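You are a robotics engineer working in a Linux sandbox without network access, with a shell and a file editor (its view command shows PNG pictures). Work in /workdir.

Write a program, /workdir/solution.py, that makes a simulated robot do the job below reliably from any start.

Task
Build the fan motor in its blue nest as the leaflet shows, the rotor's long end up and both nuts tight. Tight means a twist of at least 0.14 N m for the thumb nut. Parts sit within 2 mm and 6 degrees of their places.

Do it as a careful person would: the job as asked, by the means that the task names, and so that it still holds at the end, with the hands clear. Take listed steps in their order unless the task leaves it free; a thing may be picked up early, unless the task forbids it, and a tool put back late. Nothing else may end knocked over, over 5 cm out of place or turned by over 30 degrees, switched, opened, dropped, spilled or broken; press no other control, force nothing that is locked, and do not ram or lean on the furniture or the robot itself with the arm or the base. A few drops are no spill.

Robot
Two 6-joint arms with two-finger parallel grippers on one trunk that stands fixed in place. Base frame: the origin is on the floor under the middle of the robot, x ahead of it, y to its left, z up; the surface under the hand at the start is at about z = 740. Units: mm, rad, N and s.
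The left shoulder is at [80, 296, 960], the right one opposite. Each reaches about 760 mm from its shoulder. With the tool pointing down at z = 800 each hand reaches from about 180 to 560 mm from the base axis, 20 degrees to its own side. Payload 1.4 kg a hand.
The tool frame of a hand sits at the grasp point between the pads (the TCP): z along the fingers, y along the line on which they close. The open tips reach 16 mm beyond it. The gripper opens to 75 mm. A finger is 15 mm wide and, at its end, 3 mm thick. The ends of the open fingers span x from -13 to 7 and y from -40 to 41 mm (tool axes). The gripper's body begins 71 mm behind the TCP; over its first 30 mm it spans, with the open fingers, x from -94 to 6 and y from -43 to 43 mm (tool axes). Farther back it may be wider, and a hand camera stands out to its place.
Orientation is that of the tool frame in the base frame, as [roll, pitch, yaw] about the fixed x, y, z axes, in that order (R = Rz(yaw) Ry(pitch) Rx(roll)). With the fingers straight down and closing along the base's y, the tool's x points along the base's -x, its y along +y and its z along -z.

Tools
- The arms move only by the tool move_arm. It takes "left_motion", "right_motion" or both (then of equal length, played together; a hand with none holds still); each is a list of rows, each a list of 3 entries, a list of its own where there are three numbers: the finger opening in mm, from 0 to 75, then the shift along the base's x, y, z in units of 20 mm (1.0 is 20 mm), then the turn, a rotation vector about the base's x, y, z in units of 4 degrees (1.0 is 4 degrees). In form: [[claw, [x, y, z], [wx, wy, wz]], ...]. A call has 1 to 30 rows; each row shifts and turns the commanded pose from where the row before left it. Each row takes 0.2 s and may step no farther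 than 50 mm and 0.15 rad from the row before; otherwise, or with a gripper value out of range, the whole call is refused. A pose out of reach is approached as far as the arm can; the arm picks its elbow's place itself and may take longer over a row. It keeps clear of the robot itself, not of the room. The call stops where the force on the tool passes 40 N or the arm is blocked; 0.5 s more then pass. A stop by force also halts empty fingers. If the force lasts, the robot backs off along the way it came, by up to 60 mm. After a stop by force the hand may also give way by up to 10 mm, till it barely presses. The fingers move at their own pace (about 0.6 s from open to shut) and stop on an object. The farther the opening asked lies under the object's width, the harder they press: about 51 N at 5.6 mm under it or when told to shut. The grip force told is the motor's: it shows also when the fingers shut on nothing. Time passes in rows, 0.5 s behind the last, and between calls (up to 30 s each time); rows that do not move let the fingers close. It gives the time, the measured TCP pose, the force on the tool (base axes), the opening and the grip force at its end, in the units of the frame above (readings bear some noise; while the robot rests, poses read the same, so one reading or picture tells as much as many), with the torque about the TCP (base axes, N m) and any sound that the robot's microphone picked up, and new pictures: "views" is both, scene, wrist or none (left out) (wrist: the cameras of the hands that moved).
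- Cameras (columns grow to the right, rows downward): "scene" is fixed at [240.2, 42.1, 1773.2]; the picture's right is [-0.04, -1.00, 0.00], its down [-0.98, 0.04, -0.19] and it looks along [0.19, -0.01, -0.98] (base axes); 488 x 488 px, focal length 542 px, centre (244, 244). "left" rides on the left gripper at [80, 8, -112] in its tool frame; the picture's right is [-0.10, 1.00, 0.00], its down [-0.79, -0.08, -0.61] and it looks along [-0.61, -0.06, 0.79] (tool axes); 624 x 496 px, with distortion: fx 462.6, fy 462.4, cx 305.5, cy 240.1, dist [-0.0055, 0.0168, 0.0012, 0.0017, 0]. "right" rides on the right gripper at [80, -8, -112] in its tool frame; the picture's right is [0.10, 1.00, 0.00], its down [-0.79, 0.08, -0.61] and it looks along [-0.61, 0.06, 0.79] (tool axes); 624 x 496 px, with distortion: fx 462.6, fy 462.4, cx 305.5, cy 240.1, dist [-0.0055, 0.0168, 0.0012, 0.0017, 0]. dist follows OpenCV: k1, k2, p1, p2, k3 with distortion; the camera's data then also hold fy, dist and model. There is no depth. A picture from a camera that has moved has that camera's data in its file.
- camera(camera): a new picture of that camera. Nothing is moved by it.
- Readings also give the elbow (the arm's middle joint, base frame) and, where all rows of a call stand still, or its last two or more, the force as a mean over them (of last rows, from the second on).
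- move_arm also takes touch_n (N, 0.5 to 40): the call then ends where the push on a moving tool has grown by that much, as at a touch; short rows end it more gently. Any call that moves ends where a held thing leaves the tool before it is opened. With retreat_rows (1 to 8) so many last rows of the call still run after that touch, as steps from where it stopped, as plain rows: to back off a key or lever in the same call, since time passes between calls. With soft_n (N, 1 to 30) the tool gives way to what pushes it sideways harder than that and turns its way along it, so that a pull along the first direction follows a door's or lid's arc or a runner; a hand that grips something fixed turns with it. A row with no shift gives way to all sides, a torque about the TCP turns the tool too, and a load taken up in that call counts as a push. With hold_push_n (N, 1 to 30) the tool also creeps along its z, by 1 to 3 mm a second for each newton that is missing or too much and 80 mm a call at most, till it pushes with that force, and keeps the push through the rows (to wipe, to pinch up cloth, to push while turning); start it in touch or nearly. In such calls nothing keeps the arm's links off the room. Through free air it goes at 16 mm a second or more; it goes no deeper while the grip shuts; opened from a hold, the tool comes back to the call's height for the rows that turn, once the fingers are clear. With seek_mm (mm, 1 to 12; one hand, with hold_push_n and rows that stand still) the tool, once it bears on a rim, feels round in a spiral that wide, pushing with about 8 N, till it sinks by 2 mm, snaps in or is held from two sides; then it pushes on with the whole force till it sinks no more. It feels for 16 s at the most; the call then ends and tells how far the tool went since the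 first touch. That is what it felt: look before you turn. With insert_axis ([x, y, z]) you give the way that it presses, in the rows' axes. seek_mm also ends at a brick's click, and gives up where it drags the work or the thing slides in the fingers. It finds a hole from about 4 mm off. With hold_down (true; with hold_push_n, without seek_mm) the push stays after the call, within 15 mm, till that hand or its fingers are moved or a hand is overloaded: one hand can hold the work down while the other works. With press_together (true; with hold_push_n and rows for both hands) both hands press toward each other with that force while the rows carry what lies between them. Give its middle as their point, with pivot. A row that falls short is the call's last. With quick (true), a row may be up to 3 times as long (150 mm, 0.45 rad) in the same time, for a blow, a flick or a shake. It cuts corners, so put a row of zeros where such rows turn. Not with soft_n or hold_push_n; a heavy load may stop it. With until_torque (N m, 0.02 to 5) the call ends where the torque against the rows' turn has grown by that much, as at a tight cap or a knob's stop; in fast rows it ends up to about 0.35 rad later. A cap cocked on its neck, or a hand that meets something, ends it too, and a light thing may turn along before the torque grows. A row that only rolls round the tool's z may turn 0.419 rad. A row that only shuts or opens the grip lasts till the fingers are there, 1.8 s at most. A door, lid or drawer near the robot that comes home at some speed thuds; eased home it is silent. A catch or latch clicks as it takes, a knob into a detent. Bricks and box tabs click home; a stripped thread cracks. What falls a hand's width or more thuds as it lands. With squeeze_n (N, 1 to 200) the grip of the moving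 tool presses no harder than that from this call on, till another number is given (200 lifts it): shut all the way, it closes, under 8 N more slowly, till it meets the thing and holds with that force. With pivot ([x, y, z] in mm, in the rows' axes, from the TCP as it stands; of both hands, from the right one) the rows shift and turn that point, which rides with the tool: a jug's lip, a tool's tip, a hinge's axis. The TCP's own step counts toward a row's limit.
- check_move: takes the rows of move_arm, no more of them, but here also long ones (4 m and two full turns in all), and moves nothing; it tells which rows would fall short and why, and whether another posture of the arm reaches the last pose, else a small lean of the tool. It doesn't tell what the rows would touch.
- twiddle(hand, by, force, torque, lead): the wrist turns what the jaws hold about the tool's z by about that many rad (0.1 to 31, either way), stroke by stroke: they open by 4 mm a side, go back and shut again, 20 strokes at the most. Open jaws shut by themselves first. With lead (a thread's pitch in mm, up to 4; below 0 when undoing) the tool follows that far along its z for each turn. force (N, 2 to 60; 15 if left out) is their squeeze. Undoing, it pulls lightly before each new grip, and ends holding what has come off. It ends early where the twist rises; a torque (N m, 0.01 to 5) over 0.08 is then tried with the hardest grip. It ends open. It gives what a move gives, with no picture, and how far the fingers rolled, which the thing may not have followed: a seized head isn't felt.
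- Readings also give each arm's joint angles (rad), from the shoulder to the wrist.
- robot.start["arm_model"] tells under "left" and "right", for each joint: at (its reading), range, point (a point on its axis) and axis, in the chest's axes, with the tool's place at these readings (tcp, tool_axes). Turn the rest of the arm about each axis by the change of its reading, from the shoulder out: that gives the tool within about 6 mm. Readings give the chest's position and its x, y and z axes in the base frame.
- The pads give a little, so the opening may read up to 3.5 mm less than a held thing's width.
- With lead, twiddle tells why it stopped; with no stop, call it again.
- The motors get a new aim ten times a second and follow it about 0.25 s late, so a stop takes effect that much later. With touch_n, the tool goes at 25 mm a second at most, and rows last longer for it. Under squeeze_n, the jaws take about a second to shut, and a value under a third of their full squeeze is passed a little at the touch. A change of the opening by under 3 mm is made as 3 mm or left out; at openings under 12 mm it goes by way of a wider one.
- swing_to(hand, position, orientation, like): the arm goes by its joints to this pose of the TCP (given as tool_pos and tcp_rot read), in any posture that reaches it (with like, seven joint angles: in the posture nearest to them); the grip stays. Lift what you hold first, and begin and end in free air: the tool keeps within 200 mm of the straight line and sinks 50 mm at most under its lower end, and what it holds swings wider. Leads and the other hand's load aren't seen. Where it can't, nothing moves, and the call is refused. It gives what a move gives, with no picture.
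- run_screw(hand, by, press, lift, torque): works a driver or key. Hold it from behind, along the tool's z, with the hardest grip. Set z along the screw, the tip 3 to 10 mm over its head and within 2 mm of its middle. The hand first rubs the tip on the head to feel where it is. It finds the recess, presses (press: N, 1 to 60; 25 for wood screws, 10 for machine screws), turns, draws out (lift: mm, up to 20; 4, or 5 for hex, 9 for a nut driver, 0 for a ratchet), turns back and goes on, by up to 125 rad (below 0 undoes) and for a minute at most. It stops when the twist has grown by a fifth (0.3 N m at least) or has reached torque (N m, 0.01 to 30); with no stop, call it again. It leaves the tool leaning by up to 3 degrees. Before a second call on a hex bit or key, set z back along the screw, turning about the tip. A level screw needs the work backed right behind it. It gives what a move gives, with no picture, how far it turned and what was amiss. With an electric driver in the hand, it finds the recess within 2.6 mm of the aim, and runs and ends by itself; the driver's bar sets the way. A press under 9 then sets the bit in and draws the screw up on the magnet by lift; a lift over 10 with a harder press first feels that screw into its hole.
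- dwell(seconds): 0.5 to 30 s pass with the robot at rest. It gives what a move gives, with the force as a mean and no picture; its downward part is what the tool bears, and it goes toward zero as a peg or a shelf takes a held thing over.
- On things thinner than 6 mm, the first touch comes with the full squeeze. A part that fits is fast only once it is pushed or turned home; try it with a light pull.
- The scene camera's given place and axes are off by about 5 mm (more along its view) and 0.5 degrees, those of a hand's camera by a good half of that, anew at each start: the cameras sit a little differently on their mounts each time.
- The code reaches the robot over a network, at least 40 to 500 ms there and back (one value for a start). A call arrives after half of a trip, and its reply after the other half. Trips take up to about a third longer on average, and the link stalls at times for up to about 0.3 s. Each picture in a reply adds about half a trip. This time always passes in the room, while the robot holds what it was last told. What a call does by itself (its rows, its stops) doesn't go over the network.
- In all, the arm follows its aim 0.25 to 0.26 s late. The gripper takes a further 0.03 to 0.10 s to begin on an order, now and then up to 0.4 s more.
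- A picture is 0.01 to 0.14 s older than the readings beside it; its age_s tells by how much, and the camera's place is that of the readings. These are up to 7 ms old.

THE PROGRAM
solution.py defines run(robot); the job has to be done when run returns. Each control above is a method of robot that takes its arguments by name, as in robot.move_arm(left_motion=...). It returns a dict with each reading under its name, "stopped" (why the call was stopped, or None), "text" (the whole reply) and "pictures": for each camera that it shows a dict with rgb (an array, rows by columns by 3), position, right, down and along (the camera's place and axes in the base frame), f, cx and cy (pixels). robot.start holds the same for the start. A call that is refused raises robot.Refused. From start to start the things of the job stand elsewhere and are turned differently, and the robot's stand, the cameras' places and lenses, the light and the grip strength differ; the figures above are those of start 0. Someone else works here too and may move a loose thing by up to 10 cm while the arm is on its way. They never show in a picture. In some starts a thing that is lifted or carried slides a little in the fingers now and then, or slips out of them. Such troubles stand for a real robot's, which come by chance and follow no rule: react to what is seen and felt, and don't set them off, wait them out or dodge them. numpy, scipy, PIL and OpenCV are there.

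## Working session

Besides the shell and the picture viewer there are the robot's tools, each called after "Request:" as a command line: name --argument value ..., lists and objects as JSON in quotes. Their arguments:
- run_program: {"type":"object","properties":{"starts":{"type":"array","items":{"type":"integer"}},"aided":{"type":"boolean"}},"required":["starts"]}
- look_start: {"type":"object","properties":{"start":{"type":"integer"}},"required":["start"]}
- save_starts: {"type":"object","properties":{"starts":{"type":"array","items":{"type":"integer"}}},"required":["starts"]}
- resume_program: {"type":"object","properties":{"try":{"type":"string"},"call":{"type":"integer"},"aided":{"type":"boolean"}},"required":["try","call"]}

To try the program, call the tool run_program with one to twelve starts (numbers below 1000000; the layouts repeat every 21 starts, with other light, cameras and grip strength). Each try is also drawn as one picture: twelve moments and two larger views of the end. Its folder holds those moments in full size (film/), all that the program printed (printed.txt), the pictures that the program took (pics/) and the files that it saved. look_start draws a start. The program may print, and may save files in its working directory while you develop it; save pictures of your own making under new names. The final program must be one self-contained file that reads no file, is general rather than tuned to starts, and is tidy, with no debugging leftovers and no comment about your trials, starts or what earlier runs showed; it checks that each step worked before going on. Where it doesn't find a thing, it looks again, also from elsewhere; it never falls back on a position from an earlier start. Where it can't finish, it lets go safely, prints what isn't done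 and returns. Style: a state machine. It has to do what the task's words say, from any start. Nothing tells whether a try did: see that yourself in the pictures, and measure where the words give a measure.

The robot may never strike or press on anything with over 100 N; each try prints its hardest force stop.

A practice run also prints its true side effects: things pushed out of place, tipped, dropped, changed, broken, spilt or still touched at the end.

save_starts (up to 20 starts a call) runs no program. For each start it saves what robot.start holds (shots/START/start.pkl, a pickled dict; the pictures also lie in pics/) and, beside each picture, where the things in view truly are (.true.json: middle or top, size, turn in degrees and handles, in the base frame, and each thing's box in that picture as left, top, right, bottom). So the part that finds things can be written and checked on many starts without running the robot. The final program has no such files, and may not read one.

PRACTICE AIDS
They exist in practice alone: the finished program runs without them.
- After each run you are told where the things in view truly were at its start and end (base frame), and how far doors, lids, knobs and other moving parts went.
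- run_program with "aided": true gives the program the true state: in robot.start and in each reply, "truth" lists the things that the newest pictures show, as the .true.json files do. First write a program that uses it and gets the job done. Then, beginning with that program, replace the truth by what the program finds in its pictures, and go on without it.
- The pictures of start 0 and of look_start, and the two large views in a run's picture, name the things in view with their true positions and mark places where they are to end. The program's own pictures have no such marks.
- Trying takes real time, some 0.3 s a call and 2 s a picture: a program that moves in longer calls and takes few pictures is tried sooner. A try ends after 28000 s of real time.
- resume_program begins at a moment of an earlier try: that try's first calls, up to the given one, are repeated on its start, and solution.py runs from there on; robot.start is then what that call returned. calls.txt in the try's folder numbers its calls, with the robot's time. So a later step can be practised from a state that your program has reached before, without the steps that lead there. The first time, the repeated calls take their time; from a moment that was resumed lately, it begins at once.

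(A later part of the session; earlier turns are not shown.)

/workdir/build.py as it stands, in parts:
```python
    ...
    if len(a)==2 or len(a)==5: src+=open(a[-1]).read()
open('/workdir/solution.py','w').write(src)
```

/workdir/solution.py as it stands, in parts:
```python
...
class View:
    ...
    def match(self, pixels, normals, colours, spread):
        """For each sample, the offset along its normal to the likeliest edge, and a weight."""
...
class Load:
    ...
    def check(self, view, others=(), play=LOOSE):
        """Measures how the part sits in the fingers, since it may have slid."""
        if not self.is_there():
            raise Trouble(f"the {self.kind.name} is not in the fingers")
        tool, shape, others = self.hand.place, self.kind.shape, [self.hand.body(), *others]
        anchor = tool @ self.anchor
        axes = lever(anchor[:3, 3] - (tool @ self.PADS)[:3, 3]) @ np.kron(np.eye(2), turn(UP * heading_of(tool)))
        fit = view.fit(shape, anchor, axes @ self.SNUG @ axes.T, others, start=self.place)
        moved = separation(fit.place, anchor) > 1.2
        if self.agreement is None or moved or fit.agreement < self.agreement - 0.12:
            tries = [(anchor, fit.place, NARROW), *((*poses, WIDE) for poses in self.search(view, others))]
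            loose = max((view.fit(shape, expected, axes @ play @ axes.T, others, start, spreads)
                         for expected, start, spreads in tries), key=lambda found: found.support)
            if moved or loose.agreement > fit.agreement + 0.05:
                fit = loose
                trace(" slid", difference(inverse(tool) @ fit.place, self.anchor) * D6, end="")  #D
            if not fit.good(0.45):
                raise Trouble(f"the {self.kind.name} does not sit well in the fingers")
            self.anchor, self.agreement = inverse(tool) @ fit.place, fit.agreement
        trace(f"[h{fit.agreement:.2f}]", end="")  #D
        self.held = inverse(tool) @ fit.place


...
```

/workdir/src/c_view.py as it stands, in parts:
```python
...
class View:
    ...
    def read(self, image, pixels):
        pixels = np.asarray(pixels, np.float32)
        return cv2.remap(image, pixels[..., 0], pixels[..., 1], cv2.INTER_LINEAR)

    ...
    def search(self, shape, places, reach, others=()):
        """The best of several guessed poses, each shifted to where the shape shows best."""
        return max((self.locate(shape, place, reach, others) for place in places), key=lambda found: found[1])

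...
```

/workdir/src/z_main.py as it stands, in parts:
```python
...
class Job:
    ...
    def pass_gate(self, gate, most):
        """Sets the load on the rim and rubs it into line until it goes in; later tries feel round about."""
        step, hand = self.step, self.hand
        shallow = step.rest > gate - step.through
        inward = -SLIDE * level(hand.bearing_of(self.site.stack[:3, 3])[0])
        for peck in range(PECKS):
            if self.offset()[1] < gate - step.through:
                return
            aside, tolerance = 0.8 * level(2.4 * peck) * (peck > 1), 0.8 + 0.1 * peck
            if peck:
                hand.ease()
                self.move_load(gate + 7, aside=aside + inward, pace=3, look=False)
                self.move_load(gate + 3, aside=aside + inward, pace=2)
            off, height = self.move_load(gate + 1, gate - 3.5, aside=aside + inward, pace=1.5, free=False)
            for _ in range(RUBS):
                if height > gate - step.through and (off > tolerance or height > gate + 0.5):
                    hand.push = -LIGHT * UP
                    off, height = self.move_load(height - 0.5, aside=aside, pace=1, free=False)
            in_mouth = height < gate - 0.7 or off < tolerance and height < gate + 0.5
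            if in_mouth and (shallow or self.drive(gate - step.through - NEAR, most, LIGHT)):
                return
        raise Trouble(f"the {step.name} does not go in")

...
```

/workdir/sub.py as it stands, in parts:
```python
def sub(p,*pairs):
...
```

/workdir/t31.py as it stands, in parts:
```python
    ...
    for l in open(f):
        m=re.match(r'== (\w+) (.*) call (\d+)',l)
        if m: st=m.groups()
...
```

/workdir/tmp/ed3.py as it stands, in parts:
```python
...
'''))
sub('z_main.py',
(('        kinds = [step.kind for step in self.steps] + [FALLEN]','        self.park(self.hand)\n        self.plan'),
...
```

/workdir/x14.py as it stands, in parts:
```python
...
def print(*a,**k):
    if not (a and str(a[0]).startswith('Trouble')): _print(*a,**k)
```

```bash
cd /workdir; python sm.py 094 | cut -c1-330; grep -A62 "PICK lower" runs/094_start300/log.txt | cut -c1-130 | head -75
```

```text
094_start300: | lower bearing choo@19+1 inse@29+51<<the lower bearing does not go in>> reco@80+2 inse@82+51<<the lower bearing does not go in>> reco@133+2 set_@135+10 choo@151+0 | stator choo@193+0 | rotor choo@218+0 | upper bearing choo@247+1 inse@256+24 | front bracket choo@292+0 | first nut choo@321+1 pick@322+13 | second nut
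094_start301: | lower bearing choo@19+1 regr@35+21 | stator choo@74+0 | rotor choo@103+0 | upper bearing choo@131+1 | front bracket choo@158+1 | first nut choo@186+1 | second nut choo@208+1 || FINISH t 434.1 real 568
094_start302: | lower bearing choo@19+1 regr@35+15 | stator choo@68+0 | rotor choo@97+0 inse@105+9~3/-3 | upper bearing choo@125+1 set_@135+10 choo@151+0 | front bracket choo@180+1 | first nut choo@209+1 | second nut choo@231+1 || FINISH t 501.1 real 644
094_start303: | lower bearing choo@19+1 pick@20+2<<the bearing is no longer where it was>> reco@22+1 choo@31+0 | stator choo@78+0 pick@78+6~2/4 set_@84+10 choo@99+1 | rotor choo@128+0 | upper bearing choo@157+0 inse@166+21 | front bracket choo@199+0 | first nut choo@232+0 | second nut choo@255+0 pick@255+13 set_@268+10 choo@283+
094_start304: | lower bearing choo@19+1 regr@34+17 | stator choo@71+0 | rotor choo@98+0 inse@107+9~3/-0 | upper bearing choo@128+0 inse@138+21 | front bracket choo@171+0 pick@171+1<<the front bracket is no longer where it was>> reco@172+1 choo@181+0 | first nut choo@211+0 | second nut choo@234+0 pick@234+23 || FINISH t 562.1 rea
094_start305: | lower bearing choo@19+1 | stator choo@66+0 | rotor choo@94+0 | upper bearing choo@125+0 inse@133+22 | front bracket choo@168+0 | first nut choo@195+1 | second nut choo@218+1 pick@219+16 || FINISH t 445.7 real 622
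094_start306: | lower bearing choo@19+1 regr@34+19 | stator choo@71+0 | rotor choo@100+0 | upper bearing choo@129+1 | front bracket choo@157+1 inse@166+19 | first nut choo@196+1 | second nut choo@218+1 || FINISH t 471.7 real 603
094_start307: | lower bearing find@0+3{ 1 head pan, tilt: [-0.054, 1.101] }}{ 2 head pan, tilt: [-0.054, 1.101] }} cali@3+11{ 4 head pan, tilt: [-0.054, 1.101] }}{ 5 head pan, tilt: [-0.054, 1.101] }}{ 6 head pan, tilt: [-0.054, 1.101] }}{ 7 head pan, tilt: [-0.054, 1.101] }}{ 8 head pan, tilt: [-0.054, 1.101] }}{ 9 head pan, ti
094_start308: | lower bearing choo@19+1 regr@38+27 | stator choo@82+0 | rotor choo@110+0 inse@118+1{ 119 stopped in row 4 (right hand): the held thing left the tool; the }<<stopped in row 4 (right hand): the held thing left the tool;>> reco@119+2 choo@127+1 inse@136+9~4/-4 | upper bearing choo@156+1 inse@168+22 | front bracket c
094_start309: | lower bearing choo@19+1 inse@29+16 regr@45+34 | stator choo@97+0 | rotor choo@125+0 inse@134+9~2/-2~2/-2~3/-2 | upper bearing choo@155+0 inse@163+20 | front bracket choo@195+0 | first nut choo@226+0 inse@234+5~2/0 | second nut choo@249+0 set_@258+10 choo@273+1 || FINISH t 555.2 real 746
094_start310: | lower bearing choo@19+1 | stator choo@65+0 pick@65+1<<the stator is no longer where it was>> reco@66+1 choo@75+0 | rotor choo@103+0 inse@111+8~4/-4~4/-4 | upper bearing choo@131+0 inse@141+23 | front bracket choo@176+0 | first nut choo@208+0 pick@208+18 | second nut choo@240+0 pick@240+14 set_@254+10 choo@269+1 |
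094_start311: | lower bearing choo@19+1 | stator surv@56+14 choo@70+1 | rotor choo@99+0 inse@108+9~2/-2~3/-3 | upper bearing choo@129+0 | front bracket choo@157+0 | first nut choo@185+1 | second nut choo@209+0 || FINISH t 442.5 real 597
== PICK lower bearing call 20 pics 16 t 55.2 real 48
  see 0.93 [-0.61  2.22  0.53 -0.03 -0.08 -0.01] miss [-17.58   8.24  51.63  -0.23  -0.43   0.09]
  see 0.96 [ 0.93  1.11  0.46 -0.08 -0.05  0.04] miss [-2.93  0.89 13.38 -0.09 -0.03  0.16]
  see 0.96 [ 0.29  0.16 -0.04 -0.02 -0.05 -0.  ] miss [-1.96  1.01  2.44  0.09  0.48  0.35]
  { 26 taken }
  see 0.93 [ 0.24 -0.07  0.52 -0.   -0.07 -0.  ] miss [-0.38  0.25 -0.21  0.09  0.05  0.06]
  closed 20.9 [ 7.48 -0.13 18.09]
[h0.83] at [ 6.82  0.11 17.78]

== INSERT lower bearing call 29 pics 21 t 75.7 real 63
[h0.90][0.95/97][0.92/108] hover (1.0971111120022887, 100.8366810237186)
[h0.89][0.98/182][0.88/248] -> [72.84] [ 0.2 -0.4  0. ] [-1.1  1.4 68.7] 
[h0.86][0.94/270][0.90/250] -> [40.72] [ 0.2 -0.2 -0.1] [-0.3  0.1 43.9] 
[h0.85][1.00/288][0.89/251] -> [27.9] [ 0.3 -0.2 -0.1] [-0.   0.  29.2] 
[h0.89][1.00/283][0.89/234] -> [20.9] [ 0.2 -0.3 -0.1] [ 0.1 -0.  22.2] 
[h0.94][1.00/288][0.88/222] -> [18.9 14.4] [-0.3 -0.8 -0.1] [ 1.5 -0.9 18.9] 
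[h0.94][0.99/286][0.88/224] -> [18.45] [-0.2 -0.6 -0.1] [ 1.6 -0.9 19.1] -2.0
[h0.97][1.00/285][0.87/220] -> [18.58] [ 0.1 -0.1 -0.1] [ 1.5 -0.9 19.1] -2.0
[h0.95][1.00/285][0.90/223] -> [18.61] [ 0.2 -0.1 -0.1] [ 1.3 -0.7 19.1] -2.0
 -> [24.9] [ 0.3  0.  -0.1] [ 1.1 -0.6 21.2] 
[h0.96][0.99/287][0.88/224] -> [20.9] [ 0.4  0.2 -0.1] [-0.8  0.5 20. ] 
[h0.92](!)[0.99/289][0.90/215] -> [18.9 14.4] [-0.2 -0.6 -0.1] [-0.2  0.2 18.5] 
[h0.93][1.00/290][0.89/209] -> [18.02] [ 0.3  0.1 -0.1] [-0.4  0.4 18.5] -2.0
[h0.91](!)[1.00/288][0.90/210] -> [17.97] [ 0.3  0.1 -0.1] [-0.4  0.4 18.5] -2.0
[h0.96][1.00/288][0.87/215] -> [17.95] [ 0.3  0.  -0.1] [-0.5  0.4 18.5] -2.0
 -> [24.9] [ 0.   0.1 -0.2] [-1.1 -0.3 23. ] 
[h0.92](!)[1.00/277][0.86/236] -> [20.9] [-0.4 -0.5 -0.2] [ 1.  -1.4 23.3] 
[h0.91][1.00/284][0.87/222] -> [18.9 14.4] [-0.4 -0.4 -0.1] [ 1.1 -1.6 18.9] 
[h0.91][1.00/285][0.88/223] -> [18.43] [-0.4 -0.3 -0.1] [ 1.  -1.5 19. ] -2.0
[h0.92][0.99/284][0.86/222] -> [18.48] [-0.5 -0.5 -0. ] [ 1.  -1.5 18.9] -2.0
[h0.90][1.00/285][0.90/221] -> [18.44] [-0.4 -0.3 -0. ] [ 1.  -1.5 18.9] -2.0
 -> [24.9] [ 0.3  0.  -0.1] [-1.3  1.  23.6] 
[h0.96][1.00/275][0.85/236] -> [20.9] [ 0.  -0.6  0. ] [ 2.3 -0.8 23.1] 
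[h0.96][1.00/289][0.91/217] -> [18.9 14.4] [ 0.1 -0.4 -0. ] [ 0.4  0.3 18.8] 
[h0.94][1.00/287][0.88/214] -> [18.33] [ 0.3 -0.1 -0. ] [ 0.4  0.2 18.9] -2.0
[h0.97](!)[1.00/288][0.89/216] -> [18.41] [ 0.3 -0.1 -0.1] [ 0.4  0.2 18.9] -2.0
[h0.92][1.00/287][0.91/214] -> [18.41] [ 0.4 -0.  -0.1] [ 0.4  0.2 18.9] -2.0
 -> [24.9] [-0.3 -0.4 -0.1] [ 1.3 -1.7 27.8] 
[h0.95][1.00/292][0.95/201] -> [20.9] [ 0.   0.  -0.1] [-1.8  0.6 18.6] 
[h0.96][1.00/288][0.89/215] -> [18.9 14.4] [-0.1 -0.2 -0.1] [-0.5 -0.  18.5] 
[h0.95][1.00/290][0.93/215] -> [17.98] [-0.1 -0.1 -0. ] [-0.6  0.1 18.5] -2.0
[h0.96][1.00/289][0.94/215] -> [18.02] [-0.1 -0.1 -0. ] [-0.5  0.  18.5] -2.0
[h0.92][1.00/288][0.93/216] -> [18.01] [-0.1 -0.1 -0. ] [-0.5  0.  18.5] -2.0
 -> [24.9] [ 0.2  0.2 -0. ] [-1.1  0.4 22.7] 
[h0.93][1.00/284][0.86/231] -> [20.9] [-0.2 -0.2 -0. ] [ 0.3 -0.4 21.6] 
[h0.93][1.00/287][0.92/207] -> [18.9 14.4] [ 0.3  0.3 -0. ] [-0.4 -0.  18.4] 
[h0.94][0.99/286][0.91/216] -> [17.93] [ 0.3  0.4 -0. ] [-0.5  0.1 18.5] -2.0
[h0.92][1.00/288][0.91/208] -> [18.02] [0.4 0.5 0. ] [-0.7  0.3 18.5] -2.0
[h0.94][1.00/288][0.91/214] -> [18.] [-0.  -0.1  0. ] [-0.3  0.  18.5] -2.0
 -> [24.9] [ 0.2 -0.1 -0.3] [-0.8  0.8 23.8] 
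[h0.95][0.99/285][0.90/230] -> [20.9] [-0.3 -0.7 -0.2] [ 0.4  0.  22.5] 
[h0.96][1.00/289][0.89/214] -> [18.9 14.4] [ 0.  -0.2 -0.1] [-0.1  0.2 18.6] 
[h0.95][1.00/290][0.87/207] -> [18.09] [ 0.2  0.  -0.1] [-0.3  0.3 18.5] -2.0
[h0.95](!)[1.00/290][0.90/217] -> [17.97] [ 0.1 -0.2 -0. ] [-0.4  0.4 18.5] -2.0
[h0.96](!)[1.00/291][0.92/213] -> [18.] [ 0.1 -0.1 -0.1] [-0.5  0.4 18.5] -2.0

TROUBLE INSERT the lower bearing does not go in

== RECOVER lower bearing call 80 pics 60 t 183.4 real 214
  truth [('ball bear', 424.0, -34.0, 0.0, 0), ('ball bear', 586.0, -11.0, 17.0, 2), ('wound sta', 565.0, 215.0, 0.0, 0), ('rotor',

== INSERT lower bearing call 82 pics 60 t 186.6 real 218
[h0.90][0.94/108][0.85/140] hover (1.386730494222916, 95.96040853056081)
--
== PICK lower bearing call 151 pics 105 t 328.9 real 399
  see 0.88 [-1.99 -0.86  0.14 -0.03  0.    0.  ] miss [-11.91  13.2   46.67  -0.47  -0.39   0.58]
  see 0.94 [-0.35 -0.87  0.51 -0.02 -0.02  0.03] miss [-2.34  2.38 14.32  0.01 -0.24 -0.03]
  see 0.93 [ 0.28 -0.1   0.28 -0.01 -0.    0.  ] miss [-1.12  1.16  3.13  0.11  0.02 -0.11]
  { 157 taken }
  see 0.98 [-0.09  0.13 -0.64 -0.02  0.   -0.  ] miss [-0.28  0.05  0.42  0.04 -0.09 -0.1 ]
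  closed 20.9 [ 8.49  0.19 19.58]
 slid [ 0.14  0.08 -0.35 -0.11  1.19  0.09][h0.89] at [ 8.64  0.08 19.23]

== INSERT lower bearing call 160 pics 110 t 351.0 real 415
[h0.94][0.84/64][0.95/110] hover (5.518804561029327, 97.38067269922715)
```

```bash
cd /workdir && cat > t33.py <<'E'
import glob,re,numpy as np
rows=[];fin=[]
for f in sorted(glob.glob('runs/0[6-9]*/log.txt')):
    T=open(f).read()
    for m in re.finditer(r'== INSERT lower bearing call (\d+).*?\n(.*?)\n\n(.*?)(?=== NEXT|== INSERT|\Z)',T,re.S):
        S=[]
        for l in m[2].split('\n'):
            x=re.search(r'-> \[([^]]*)\] \[[^]]*\] \[([^]]*)\] ?(.*)',l)
            if x and l.startswith(('[',' slid')) and float(x[1].split()[-1])<19.5:
                v=np.array(x[2].split(),float);S.append((np.hypot(*v[:2]),v[2]))
        if not S: continue
        rows+=S
        ch=re.findall(r'on stack [\d.]+ \d+ \[([^]]*)\]',m[3])
        if ch and 'REGRIP' in m[3]: fin.append((f[5:-8],*S[-1],len(S),[np.array(c.split(),float) for c in ch]))
R=np.array(rows)
for a,b in ((0,.3),(.3,.5),(.5,.8),(.8,1.1),(1.1,1.5),(1.5,4)):
    h=R[(R[:,0]>=a)&(R[:,0]<b),1];print(a,b,len(h),np.percentile(h,[2,10,50,90,98]).round(1))
print(len(fin))
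for x in fin:
    c=x[4][0]
    if c[2]>15.6 or np.hypot(*c[3:5])>3 or len(x[4])>2: print(x[0],round(x[1],2),x[2],x[3],[(round(c[2],1),round(np.hypot(*c[3:5]),1)) for c in x[4]])
E
python t33.py
```

```text
0 0.3 36 [16.8 17.2 17.6 18.6 18.8]
0.3 0.5 29 [17.1 17.2 18.1 18.7 18.9]
0.5 0.8 53 [17.  17.2 18.1 18.5 18.8]
0.8 1.1 47 [17.4 17.6 18.  18.7 19. ]
1.1 1.5 43 [17.8 18.  18.2 18.6 18.8]
1.5 4 54 [18.  18.1 18.4 18.9 19.1]
75
070_start124 0.41 17.3 1 [(np.float64(17.4), np.float64(14.4))]
070_start126 0.71 17.0 3 [(np.float64(15.9), np.float64(0.3)), (np.float64(14.6), np.float64(0.5))]
070_start129 0.1 17.2 1 [(np.float64(15.8), np.float64(2.1)), (np.float64(14.1), np.float64(0.7))]
070_start131 0.78 17.5 2 [(np.float64(16.2), np.float64(0.9)), (np.float64(14.1), np.float64(0.2))]
071_start136 0.2 17.5 1 [(np.float64(16.3), np.float64(1.2)), (np.float64(14.2), np.float64(0.6))]
071_start137 0.22 17.8 1 [(np.float64(15.7), np.float64(7.1)), (np.float64(15.4), np.float64(6.3)), (np.float64(14.0), np.float64(0.3))]
071_start142 0.22 18.0 1 [(np.float64(15.7), np.float64(1.0)), (np.float64(14.0), np.float64(0.4))]
071_start143 0.22 17.3 1 [(np.float64(14.7), np.float64(6.3)), (np.float64(14.8), np.float64(4.9)), (np.float64(14.1), np.float64(1.0))]
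074_start151 0.63 18.1 3 [(np.float64(16.2), np.float64(11.8)), (np.float64(15.9), np.float64(12.5)), (np.float64(15.1), np.float64(3.2))]
074_start157 0.32 18.3 1 [(np.float64(15.3), np.float64(8.3)), (np.float64(14.4), np.float64(1.3))]
084_start172 0.4 17.9 1 [(np.float64(15.4), np.float64(8.1)), (np.float64(14.8), np.float64(0.8))]
084_start174 0.22 18.1 7 [(np.float64(15.2), np.float64(3.9)), (np.float64(14.0), np.float64(0.4))]
084_start175 0.76 18.3 13 [(np.float64(14.8), np.float64(3.1)), (np.float64(14.1), np.float64(0.2))]
084_start176 0.89 18.0 17 [(np.float64(15.3), np.float64(9.8)), (np.float64(15.7), np.float64(9.5)), (np.float64(15.7), np.float64(9.9)), (np.float64(15.0), np.float64(10.6)), (np.float64(15.7), np.float64(9.5))]
084_start177 0.58 17.4 1 [(np.float64(16.1), np.float64(0.6)), (np.float64(14.5), np.float64(0.4))]
084_start183 0.32 18.1 1 [(np.float64(15.3), np.float64(4.6)), (np.float64(15.8), np.float64(7.6)), (np.float64(14.1), np.float64(1.2))]
084_start194 0.81 18.4 13 [(np.float64(16.1), np.float64(4.5)), (np.float64(15.3), np.float64(4.1)), (np.float64(14.6), np.float64(1.6))]
087_start181 0.71 18.3 16 [(np.float64(16.0), np.float64(1.2)), (np.float64(13.9), np.float64(0.7))]
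087_start187 0.61 18.1 13 [(np.float64(14.9), np.float64(3.4)), (np.float64(14.1), np.float64(0.8))]
087_start191 0.41 18.3 4 [(np.float64(15.9), np.float64(3.2)), (np.float64(14.5), np.float64(0.2))]
094_start300 0.1 17.3 1 [(np.float64(15.7), np.float64(1.3)), (np.float64(14.7), np.float64(0.7))]
```

```bash
cd /workdir && python - <<'E'
from sub import sub
sub('z_main.py',('''off < tolerance and height < gate + 0.5
''','''off < tolerance and height < gate + 0.5 + 0.12 * peck
'''))
E
python build.py dev x2.py
```

```text
(no output)
```

Request:
run_program --starts '[312,313,315,316,317,318,319,320,321,323,324,331]' --aided true

```text
start 312: the program ran to its end; ended at 557 s after 292 calls; force stops 0; side effects: none; picture: runs/095_start312/film.png
truly, at the start (base frame, mm): ball bearing middle [625.0, 250.0, 743.0], turned 173.0 degrees; ball bearing middle [517.0, -14.0, 743.0], turned -42.0 degrees; wound stator middle [395.0, 327.0, 758.0], turned -100.0 degrees; rotor middle [425.0, -32.0, 786.0], turned 118.0 degrees; front motor bracket middle [562.0, -166.0, 752.0], turned -21.0 degrees; thumb nut middle [507.0, 192.0, 746.0], turned 14.0 degrees; thumb nut middle [531.0, -247.0, 746.0], turned -146.0 degrees
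truly, at the end (base frame, mm): wound stator middle [535.0, 90.0, 780.0], turned -91.0 degrees; rotor middle [535.0, 90.0, 796.0], turned 144.0 degrees; front motor bracket middle [535.0, 90.0, 802.0], turned 90.0 degrees; thumb nut middle [558.0, 67.0, 821.0], turned 3.0 degrees; thumb nut middle [512.0, 113.0, 821.0], turned -89.0 degrees
The motor is built and both nuts are tight.

start 313: the program ran to its end; ended at 562 s after 284 calls; force stops 0; side effects: none; picture: runs/095_start313/film.png
truly, at the start (base frame, mm): ball bearing middle [427.0, 136.0, 743.0], turned -53.0 degrees; ball bearing middle [461.0, -22.0, 743.0], turned 72.0 degrees; wound stator middle [437.0, 206.0, 758.0], turned -118.0 degrees; rotor middle [513.0, 210.0, 786.0], turned 77.0 degrees; front motor bracket middle [544.0, -271.0, 752.0], turned 171.0 degrees; thumb nut middle [617.0, 113.0, 746.0], turned 152.0 degrees; thumb nut middle [471.0, -136.0, 746.0], turned -158.0 degrees; rear motor bracket middle [535.0, 90.0, 783.0], turned -90.0 degrees
truly, at the end (base frame, mm): wound stator middle [535.0, 90.0, 780.0], turned -89.0 degrees; rotor middle [534.0, 90.0, 796.0], turned 62.0 degrees; front motor bracket middle [535.0, 91.0, 802.0], turned -89.0 degrees; thumb nut middle [511.0, 113.0, 821.0], turned 138.0 degrees; thumb nut middle [558.0, 67.0, 821.0], turned -134.0 degrees
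Trouble: the front bracket is no longer where it was.
The motor is built and both nuts are tight.

start 315: the program ran to its end; ended at 542 s after 281 calls; force stops 0; side effects: none; picture: runs/095_start315/film.png
truly, at the start (base frame, mm): ball bearing middle [375.0, 290.0, 743.0], turned 59.0 degrees; ball bearing middle [471.0, 242.0, 743.0], turned 153.0 degrees; wound stator middle [564.0, 305.0, 758.0], turned -24.0 degrees; rotor middle [667.0, 159.0, 786.0], turned -28.0 degrees; front motor bracket middle [454.0, -231.0, 752.0], turned 71.0 degrees; thumb nut middle [640.0, 85.0, 746.0], turned -143.0 degrees; thumb nut middle [513.0, -36.0, 746.0], turned 20.0 degrees; rear motor bracket middle [535.0, 90.0, 783.0], turned -90.0 degrees
truly, at the end (base frame, mm): wound stator middle [534.0, 91.0, 780.0], turned 0.0 degrees; rotor middle [534.0, 91.0, 796.0], turned -35.0 degrees; front motor bracket middle [534.0, 90.0, 802.0], turned -180.0 degrees; thumb nut middle [511.0, 113.0, 821.0], turned -135.0 degrees; thumb nut middle [558.0, 67.0, 821.0], turned 37.0 degrees
The motor is built and both nuts are tight.

start 316: the program ran to its end; ended at 541 s after 283 calls; force stops 0; side effects: none; picture: runs/095_start316/film.png
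truly, at the start (base frame, mm): ball bearing middle [447.0, 117.0, 743.0], turned 10.0 degrees; ball bearing middle [554.0, 414.0, 743.0], turned 34.0 degrees; wound stator middle [650.0, 172.0, 758.0], turned -180.0 degrees; rotor middle [419.0, 237.0, 786.0], turned -60.0 degrees; front motor bracket middle [553.0, -96.0, 752.0], turned 109.0 degrees; thumb nut middle [331.0, 111.0, 746.0], turned -154.0 degrees; thumb nut middle [543.0, -180.0, 746.0], turned -48.0 degrees; rear motor bracket middle [535.0, 190.0, 783.0], turned -90.0 degrees
truly, at the end (base frame, mm): wound stator middle [534.0, 190.0, 780.0], turned -180.0 degrees; rotor middle [534.0, 190.0, 796.0], turned -61.0 degrees; front motor bracket middle [534.0, 190.0, 802.0], turned -180.0 degrees; thumb nut middle [558.0, 167.0, 821.0], turned -128.0 degrees; thumb nut middle [512.0, 213.0, 821.0], turned 10.0 degrees; rear motor bracket middle [535.0, 190.0, 783.0], turned -90.0 degrees
The motor is built and both nuts are tight.

start 317: the program ran to its end; ended at 442 s after 233 calls; force stops 0; side effects: none; picture: runs/095_start317/film.png
truly, at the start (base frame, mm): ball bearing middle [653.0, -1.0, 743.0], turned -92.0 degrees; ball bearing middle [451.0, 244.0, 743.0], turned 97.0 degrees; wound stator middle [550.0, 179.0, 758.0], turned 141.0 degrees; rotor middle [651.0, 152.0, 786.0], turned 0.0 degrees; front motor bracket middle [400.0, -45.0, 752.0], turned 44.0 degrees; thumb nut middle [461.0, 170.0, 746.0], turned -140.0 degrees; thumb nut middle [542.0, -231.0, 746.0], turned 5.0 degrees; rear motor bracket middle [535.0, 40.0, 783.0], turned -90.0 degrees
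truly, at the end (base frame, mm): wound stator middle [534.0, 40.0, 780.0], turned -180.0 degrees; rotor middle [534.0, 40.0, 796.0], turned -15.0 degrees; front motor bracket middle [534.0, 40.0, 802.0], turned 90.0 degrees; thumb nut middle [558.0, 17.0, 821.0], turned -144.0 degrees; thumb nut middle [511.0, 63.0, 821.0], turned 35.0 degrees; rear motor bracket middle [535.0, 40.0, 783.0], turned -90.0 degrees
The motor is built and both nuts are tight.

start 318: the program ran to its end; ended at 495 s after 241 calls; force stops 0; side effects: none; picture: runs/095_start318/film.png
truly, at the start (base frame, mm): ball bearing middle [472.0, 294.0, 743.0], turned -137.0 degrees; ball bearing middle [496.0, -4.0, 743.0], turned 70.0 degrees; wound stator middle [631.0, 168.0, 758.0], turned -161.0 degrees; rotor middle [515.0, -62.0, 786.0], turned -133.0 degrees; front motor bracket middle [390.0, -64.0, 752.0], turned 76.0 degrees; thumb nut middle [582.0, 289.0, 746.0], turned -27.0 degrees; thumb nut middle [424.0, 184.0, 746.0], turned -149.0 degrees; rear motor bracket middle [535.0, 140.0, 783.0], turned -90.0 degrees
truly, at the end (base frame, mm): wound stator middle [535.0, 140.0, 780.0], turned -179.0 degrees; rotor middle [535.0, 140.0, 796.0], turned -117.0 degrees; front motor bracket middle [535.0, 140.0, 802.0], turned 90.0 degrees; thumb nut middle [558.0, 117.0, 821.0], turned -44.0 degrees; thumb nut middle [511.0, 163.0, 821.0], turned -150.0 degrees; rear motor bracket middle [535.0, 140.0, 783.0], turned -90.0 degrees
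The motor is built and both nuts are tight.

start 319: the program ran to its end; ended at 453 s after 237 calls; force stops 0; side effects: none; picture: runs/095_start319/film.png
truly, at the start (base frame, mm): ball bearing middle [394.0, -120.0, 743.0], turned -128.0 degrees; ball bearing middle [458.0, 155.0, 743.0], turned -105.0 degrees; wound stator middle [564.0, 141.0, 758.0], turned 31.0 degrees; rotor middle [668.0, 31.0, 786.0], turned 56.0 degrees; front motor bracket middle [362.0, -219.0, 752.0], turned 57.0 degrees; thumb nut middle [449.0, -50.0, 746.0], turned -62.0 degrees; thumb nut middle [336.0, -56.0, 746.0], turned -129.0 degrees; rear motor bracket middle [535.0, -10.0, 783.0], turned -90.0 degrees
truly, at the end (base frame, mm): wound stator middle [534.0, -10.0, 780.0], turned 90.0 degrees; rotor middle [534.0, -10.0, 796.0], turned 39.0 degrees; front motor bracket middle [534.0, -10.0, 802.0], turned 0.0 degrees; thumb nut middle [558.0, -33.0, 821.0], turned -64.0 degrees; thumb nut middle [511.0, 13.0, 821.0], turned -105.0 degrees; rear motor bracket middle [535.0, -10.0, 783.0], turned -90.0 degrees
The motor is built and both nuts are tight.

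start 320: the program ran to its end; ended at 682 s after 302 calls; force stops 0; side effects: none; picture: runs/095_start320/film.png
truly, at the start (base frame, mm): ball bearing middle [431.0, -84.0, 743.0], turned 134.0 degrees; ball bearing middle [648.0, 218.0, 743.0], turned 31.0 degrees; wound stator middle [393.0, 3.0, 758.0], turned -178.0 degrees; rotor middle [619.0, 61.0, 786.0], turned 45.0 degrees; front motor bracket middle [424.0, -304.0, 752.0], turned -109.0 degrees; thumb nut middle [655.0, -30.0, 746.0], turned -157.0 degrees; thumb nut middle [518.0, -383.0, 746.0], turned 24.0 degrees
truly, at the end (base frame, mm): wound stator middle [534.0, -11.0, 780.0], turned 180.0 degrees; rotor middle [534.0, -10.0, 796.0], turned 36.0 degrees; front motor bracket middle [534.0, -11.0, 802.0], turned -90.0 degrees; thumb nut middle [511.0, 13.0, 821.0], turned -144.0 degrees; thumb nut middle [558.0, -33.0, 821.0], turned 54.0 degrees; rear motor bracket middle [535.0, -10.0, 783.0], turned -90.0 degrees
Trouble: the thumb nut is no longer where it was.
The motor is built and both nuts are tight.

start 321: the program ran to its end; ended at 447 s after 233 calls; force stops 0; side effects: none; picture: runs/095_start321/film.png
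truly, at the start (base frame, mm): ball bearing middle [424.0, -34.0, 743.0], turned -44.0 degrees; ball bearing middle [519.0, 102.0, 743.0], turned 67.0 degrees; wound stator middle [565.0, 215.0, 758.0], turned -113.0 degrees; rotor middle [461.0, 23.0, 786.0], turned -97.0 degrees; front motor bracket middle [548.0, -287.0, 752.0], turned -144.0 degrees; thumb nut middle [431.0, 91.0, 746.0], turned -148.0 degrees; thumb nut middle [600.0, 130.0, 746.0], turned 106.0 degrees; rear motor bracket middle [585.0, -10.0, 783.0], turned -90.0 degrees
truly, at the end (base frame, mm): wound stator middle [585.0, -10.0, 780.0], turned -91.0 degrees; rotor middle [585.0, -10.0, 796.0], turned -107.0 degrees; front motor bracket middle [585.0, -10.0, 802.0], turned -180.0 degrees; thumb nut middle [608.0, -33.0, 821.0], turned -170.0 degrees; thumb nut middle [561.0, 13.0, 821.0], turned 89.0 degrees; rear motor bracket middle [585.0, -10.0, 783.0], turned -90.0 degrees
The motor is built and both nuts are tight.

start 323: the program ran to its end; ended at 483 s after 250 calls; force stops 0; side effects: none; picture: runs/095_start323/film.png
truly, at the start (base frame, mm): ball bearing middle [688.0, 43.0, 743.0], turned -108.0 degrees; ball bearing middle [368.0, 77.0, 743.0], turned 169.0 degrees; wound stator middle [531.0, 164.0, 758.0], turned 123.0 degrees; rotor middle [414.0, 21.0, 786.0], turned 66.0 degrees; front motor bracket middle [426.0, -86.0, 752.0], turned -178.0 degrees; thumb nut middle [465.0, 79.0, 746.0], turned 5.0 degrees; thumb nut middle [368.0, -227.0, 746.0], turned -146.0 degrees; rear motor bracket middle [535.0, -10.0, 783.0], turned -90.0 degrees
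truly, at the end (base frame, mm): wound stator middle [535.0, -10.0, 780.0], turned 180.0 degrees; rotor middle [535.0, -10.0, 796.0], turned 52.0 degrees; front motor bracket middle [535.0, -10.0, 802.0], turned 179.0 degrees; thumb nut middle [512.0, 13.0, 821.0], turned -12.0 degrees; thumb nut middle [558.0, -33.0, 821.0], turned -126.0 degrees; rear motor bracket middle [535.0, -10.0, 783.0], turned -90.0 degrees
The motor is built and both nuts are tight.

start 324: the program ran to its end; ended at 638 s after 298 calls; force stops 0; side effects: none; picture: runs/095_start324/film.png
truly, at the start (base frame, mm): ball bearing middle [436.0, 452.0, 743.0], turned 1.0 degrees; ball bearing middle [483.0, 100.0, 743.0], turned 41.0 degrees; wound stator middle [662.0, 44.0, 758.0], turned 40.0 degrees; rotor middle [470.0, 44.0, 786.0], turned -138.0 degrees; front motor bracket middle [371.0, 148.0, 752.0], turned -74.0 degrees; thumb nut middle [579.0, 288.0, 746.0], turned -91.0 degrees; thumb nut middle [662.0, -103.0, 746.0], turned 128.0 degrees; rear motor bracket middle [535.0, 190.0, 783.0], turned -90.0 degrees
truly, at the end (base frame, mm): wound stator middle [535.0, 190.0, 780.0], turned 90.0 degrees; rotor middle [535.0, 190.0, 796.0], turned -110.0 degrees; front motor bracket middle [535.0, 190.0, 802.0], turned -90.0 degrees; thumb nut middle [558.0, 167.0, 821.0], turned -109.0 degrees; thumb nut middle [512.0, 213.0, 821.0], turned -166.0 degrees; rear motor bracket middle [535.0, 190.0, 783.0], turned -90.0 degrees
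The motor is built and both nuts are tight.

start 331: the program ran to its end; ended at 697 s after 334 calls; force stops 0; side effects: none; picture: runs/095_start331/film.png
truly, at the start (base frame, mm): ball bearing middle [398.0, -2.0, 743.0], turned -67.0 degrees; ball bearing middle [659.0, 207.0, 743.0], turned 108.0 degrees; wound stator middle [411.0, 94.0, 758.0], turned 44.0 degrees; rotor middle [639.0, 150.0, 786.0], turned 8.0 degrees; front motor bracket middle [636.0, 60.0, 752.0], turned -173.0 degrees; thumb nut middle [511.0, -96.0, 746.0], turned -142.0 degrees; thumb nut middle [502.0, -151.0, 746.0], turned 167.0 degrees; rear motor bracket middle [535.0, 90.0, 783.0], turned -90.0 degrees
truly, at the end (base frame, mm): wound stator middle [535.0, 90.0, 780.0], turned 91.0 degrees; rotor middle [535.0, 90.0, 796.0], turned 3.0 degrees; front motor bracket middle [535.0, 90.0, 802.0], turned -180.0 degrees; thumb nut middle [558.0, 67.0, 821.0], turned -144.0 degrees; thumb nut middle [511.0, 113.0, 821.0], turned -135.0 degrees
Trouble: the bearing is no longer where it was.
The motor is built and both nuts are tight.
```

```bash
cd /workdir; cp -r src src_ctx14a; cat > t34.py <<'E'
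import glob,re,pickle,gzip,os,numpy as np
np.set_printoptions(precision=0,suppress=True)
n=0
for f in sorted(glob.glob('runs/0[4-9]*/log.txt')):
    d=os.path.dirname(f);src=open(d+'/solution.py').read()
    T=open(f).read();n+=T.count('== INSERT')+T.count('== SET_DOWN')
    st=None
    for l in T.split('\n'):
        m=re.match(r'== (\w+) (.*) call (\d+)',l)
        if m: st=m.groups()
        if l.startswith('TROUBLE') and ('left the tool' in l or 'not in the fingers' in l):
            k=T.index(f'== {st[0]} {st[1]} call {st[2]}');rec=re.search(r'== RECOVER .* call (\d+).*\n(.*)',T[k:])
            name={'bearing':'ball bear','stator':'wound sta','rotor':'rotor','bracket':'front mot','nut':'thumb nut'}[st[1].split()[-1]]
            tr=re.findall(r"\('%s', ([^)]*)\)"%name,rec[2]) if rec else ''
            ne=re.findall(r"\('rear moto', ([^)]*)\)",rec[2]) if rec else ''
            print(d[5:],*st,'+%d'%(int(rec[1])-int(st[2])) if rec else '',l.split(' ',2)[2][:18],tr,ne[:1], 'FINISH' in T)
print(n)
E
python t34.py | cut -c1-210
```

```text
050_start110 PICK stator 56 +7 the stator is not  ['388.0, 1.0, 0.0, 1'] ['535.0, -10.0, 8.0, 0'] True
050_start93 INSERT stator 138 +1 stopped in row 4 ( ['451.0, -85.0, 0.0, 0'] ['535.0, 190.0, 8.0, 0'] True
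050_start93 INSERT front bracket 272 +1 stopped in row 6 ( ['398.0, 143.0, 0.0, 0'] ['535.0, 190.0, 8.0, 0'] True
057_start102 PICK front bracket 113 +15 stopped in row 5 ( ['559.0, -167.0, 0.0, 0'] ['535.0, 90.0, 8.0, 0'] False
058_start114 CHECK lower bearing 51 +1 stopped in row 3 ( ['535.0, 190.0, 18.0, 1', '483.0, 100.0, 0.0, 0'] ['535.0, 190.0, 8.0, 0'] True
058_start115 CHECK lower bearing 46 +1 stopped in row 3 ( ['535.0, 190.0, 17.0, 1', '522.0, 347.0, 0.0, 0'] ['535.0, 190.0, 8.0, 0'] False
058_start115 INSERT rotor 100 +1 stopped in row 6 ( ['452.0, 66.0, -4.0, 90'] ['535.0, 190.0, 8.0, 0'] False
058_start120 PICK front bracket 167 +7 stopped in row 5 ( ['372.0, -182.0, 0.0, 0'] ['535.0, 90.0, 8.0, 0'] True
059_start115 RAISE_ROTOR rotor 196  stopped in row 10    False
061_start115 RAISE_ROTOR rotor 115 +8 stopped in row 1 ( ['452.0, 66.0, -4.0, 90'] ['535.0, 190.0, 8.0, 0'] False
061_start115 RAISE_ROTOR rotor 140 +34 stopped in row 1 ( ['452.0, 67.0, -2.0, 90'] ['535.0, 190.0, 8.0, 0'] False
061_start115 RAISE_ROTOR rotor 188 +4 stopped in row 1 ( ['493.0, 81.0, -4.0, 90'] ['535.0, 190.0, 8.0, 0'] False
061_start115 RAISE_ROTOR rotor 206 +34 stopped in row 1 ( ['509.0, 98.0, -7.0, 90'] ['535.0, 190.0, 8.0, 0'] False
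065_start29 RAISE_ROTOR rotor 131 +11 stopped in row 5 ( ['422.0, -1.0, -8.0, 91'] ['535.0, -10.0, 8.0, 0'] False
066_start33 RAISE_ROTOR rotor 199 +3 stopped in row 25  ['451.0, -331.0, -5.0, 90'] ['535.0, -10.0, 8.0, 0'] False
070_start132 CHECK lower bearing 51 +1 stopped in row 4 ( ['424.0, -34.0, 0.0, 0', '584.0, -9.0, 17.0, 2'] ['585.0, -10.0, 8.0, 0'] True
071_start139 INSERT rotor 101 +1 stopped in row 5 ( ['465.0, -226.0, -7.0, 90'] ['535.0, -10.0, 8.0, 0'] True
071_start139 INSERT rotor 147 +1 stopped in row 5 ( ['531.0, -241.0, -4.0, 90'] ['535.0, -10.0, 8.0, 0'] True
071_start139 INSERT front bracket 262 +1 stopped in row 5 ( ['405.0, -42.0, 0.0, 0'] ['535.0, -10.0, 8.0, 0'] True
074_start149 INSERT rotor 122 +1 stopped in row 5 ( [] [] False
074_start149 INSERT front bracket 204 +1 stopped in row 7 ( [] [] False
082_start127 RAISE_ROTOR rotor 107 +5 stopped in row 9 ( ['392.0, 281.0, -7.0, 90'] ['535.0, 190.0, 8.0, 0'] False
087_start185 INSERT stator 102 +1 stopped in row 4 ( ['314.0, 211.0, 0.0, 0'] ['535.0, 40.0, 8.0, 0'] True
087_start189 INSERT rotor 105 +1 stopped in row 5 ( ['650.0, 221.0, -7.0, 90'] ['535.0, 90.0, 8.0, 0'] True
087_start189 INSERT rotor 224 +1 stopped in row 6 ( ['522.0, 316.0, -7.0, 88'] ['535.0, 90.0, 8.0, 0'] True
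087_start195 INSERT first nut 203 +1 stopped in row 6 ( ['415.0, 64.0, 0.0, 180', '600.0, 130.0, 0.0, 0'] ['585.0, -10.0, 8.0, 0'] False
090_start4 SET_DOWN first nut 130 +1 stopped in row 29  ['449.0, -50.0, 0.0, 0', '480.0, -287.0, 20.0, 178'] ['535.0, -10.0, 8.0, 0'] False
090_start6 PICK first nut 99 +7 stopped in row 1 ( ['332.0, 1.0, 0.0, 180', '600.0, 130.0, 0.0, 0'] ['585.0, -10.0, 8.0, 0'] False
091_start11 SET_DOWN first nut 184 +3 stopped in row 4 ( ['654.0, -73.0, 0.0, 0', '428.0, 411.0, 14.0, 90'] ['535.0, 40.0, 8.0, 0'] False
091_start11 SET_DOWN first nut 217 +1 stopped in row 6 ( ['654.0, -73.0, 0.0, 0', '447.0, 377.0, 20.0, 179'] ['535.0, 40.0, 8.0, 0'] False
094_start308 INSERT rotor 118 +1 stopped in row 4 ( ['524.0, -341.0, 0.0, 1'] ['585.0, -10.0, 8.0, 0'] True
1463
```

```bash
cd /workdir && cat > t35.py <<'E'
import glob,re,numpy as np,collections
A=collections.defaultdict(list)
for f in sorted(glob.glob('runs/0[5-9]*/log.txt')):
    T=open(f).read()
    S=[(m[1],m[2],m[3],m[4]) for m in re.finditer(r'== (\w+) (.*?) call (\d+)[^\n]*\n(.*?)(?=\n== |\Z)',T,re.S)]
    for a,b,c in zip(S,S[1:],S[2:]):
        if b[0]=='CHECK':
            m=re.search(r'on stack ([\d.]+) (\d+)',b[3])
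            if not m: continue
            A[b[1].split()[0]+b[1].split()[-1],a[0]!='RECOVER',c[0]!='SURVEY'].append(float(m[1]))
            if a[0]!='RECOVER' and c[0]=='SURVEY': print(f,a[0],b[:3],m[0])
for k in sorted(A): print(k,len(A[k]),np.percentile(A[k],[0,5,50,100]).round(2))
E
python t35.py
```

```text
runs/087_start195/log.txt RELEASE ('CHECK', 'first nut', '230') on stack 0.14 119
('firstnut', False, False) 54 [0.06 0.09 0.12 0.28]
('firstnut', False, True) 4 [0.88 0.89 0.92 0.93]
('firstnut', True, False) 1 [0.14 0.14 0.14 0.14]
('firstnut', True, True) 166 [0.82 0.86 0.92 0.99]
('frontbracket', False, False) 49 [0.09 0.16 0.31 0.42]
('frontbracket', True, True) 99 [0.81 0.84 0.87 0.92]
('lowerbearing', False, False) 3 [0.39 0.39 0.4  0.41]
('lowerbearing', False, True) 24 [0.86 0.86 0.88 0.92]
('lowerbearing', True, True) 220 [0.7  0.85 0.9  0.99]
('rotorrotor', False, False) 78 [0.11 0.13 0.2  0.4 ]
('rotorrotor', True, True) 102 [0.63 0.69 0.78 0.88]
('secondnut', False, False) 19 [0.07 0.07 0.12 0.22]
('secondnut', False, True) 2 [0.96 0.96 0.97 0.98]
('secondnut', True, True) 141 [0.89 0.92 0.96 1.  ]
('statorstator', False, False) 11 [0.15 0.16 0.2  0.24]
('statorstator', True, True) 102 [0.81 0.83 0.88 0.93]
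('upperbearing', False, False) 11 [0.33 0.34 0.39 0.44]
('upperbearing', True, True) 101 [0.89 0.91 0.95 0.99]
```

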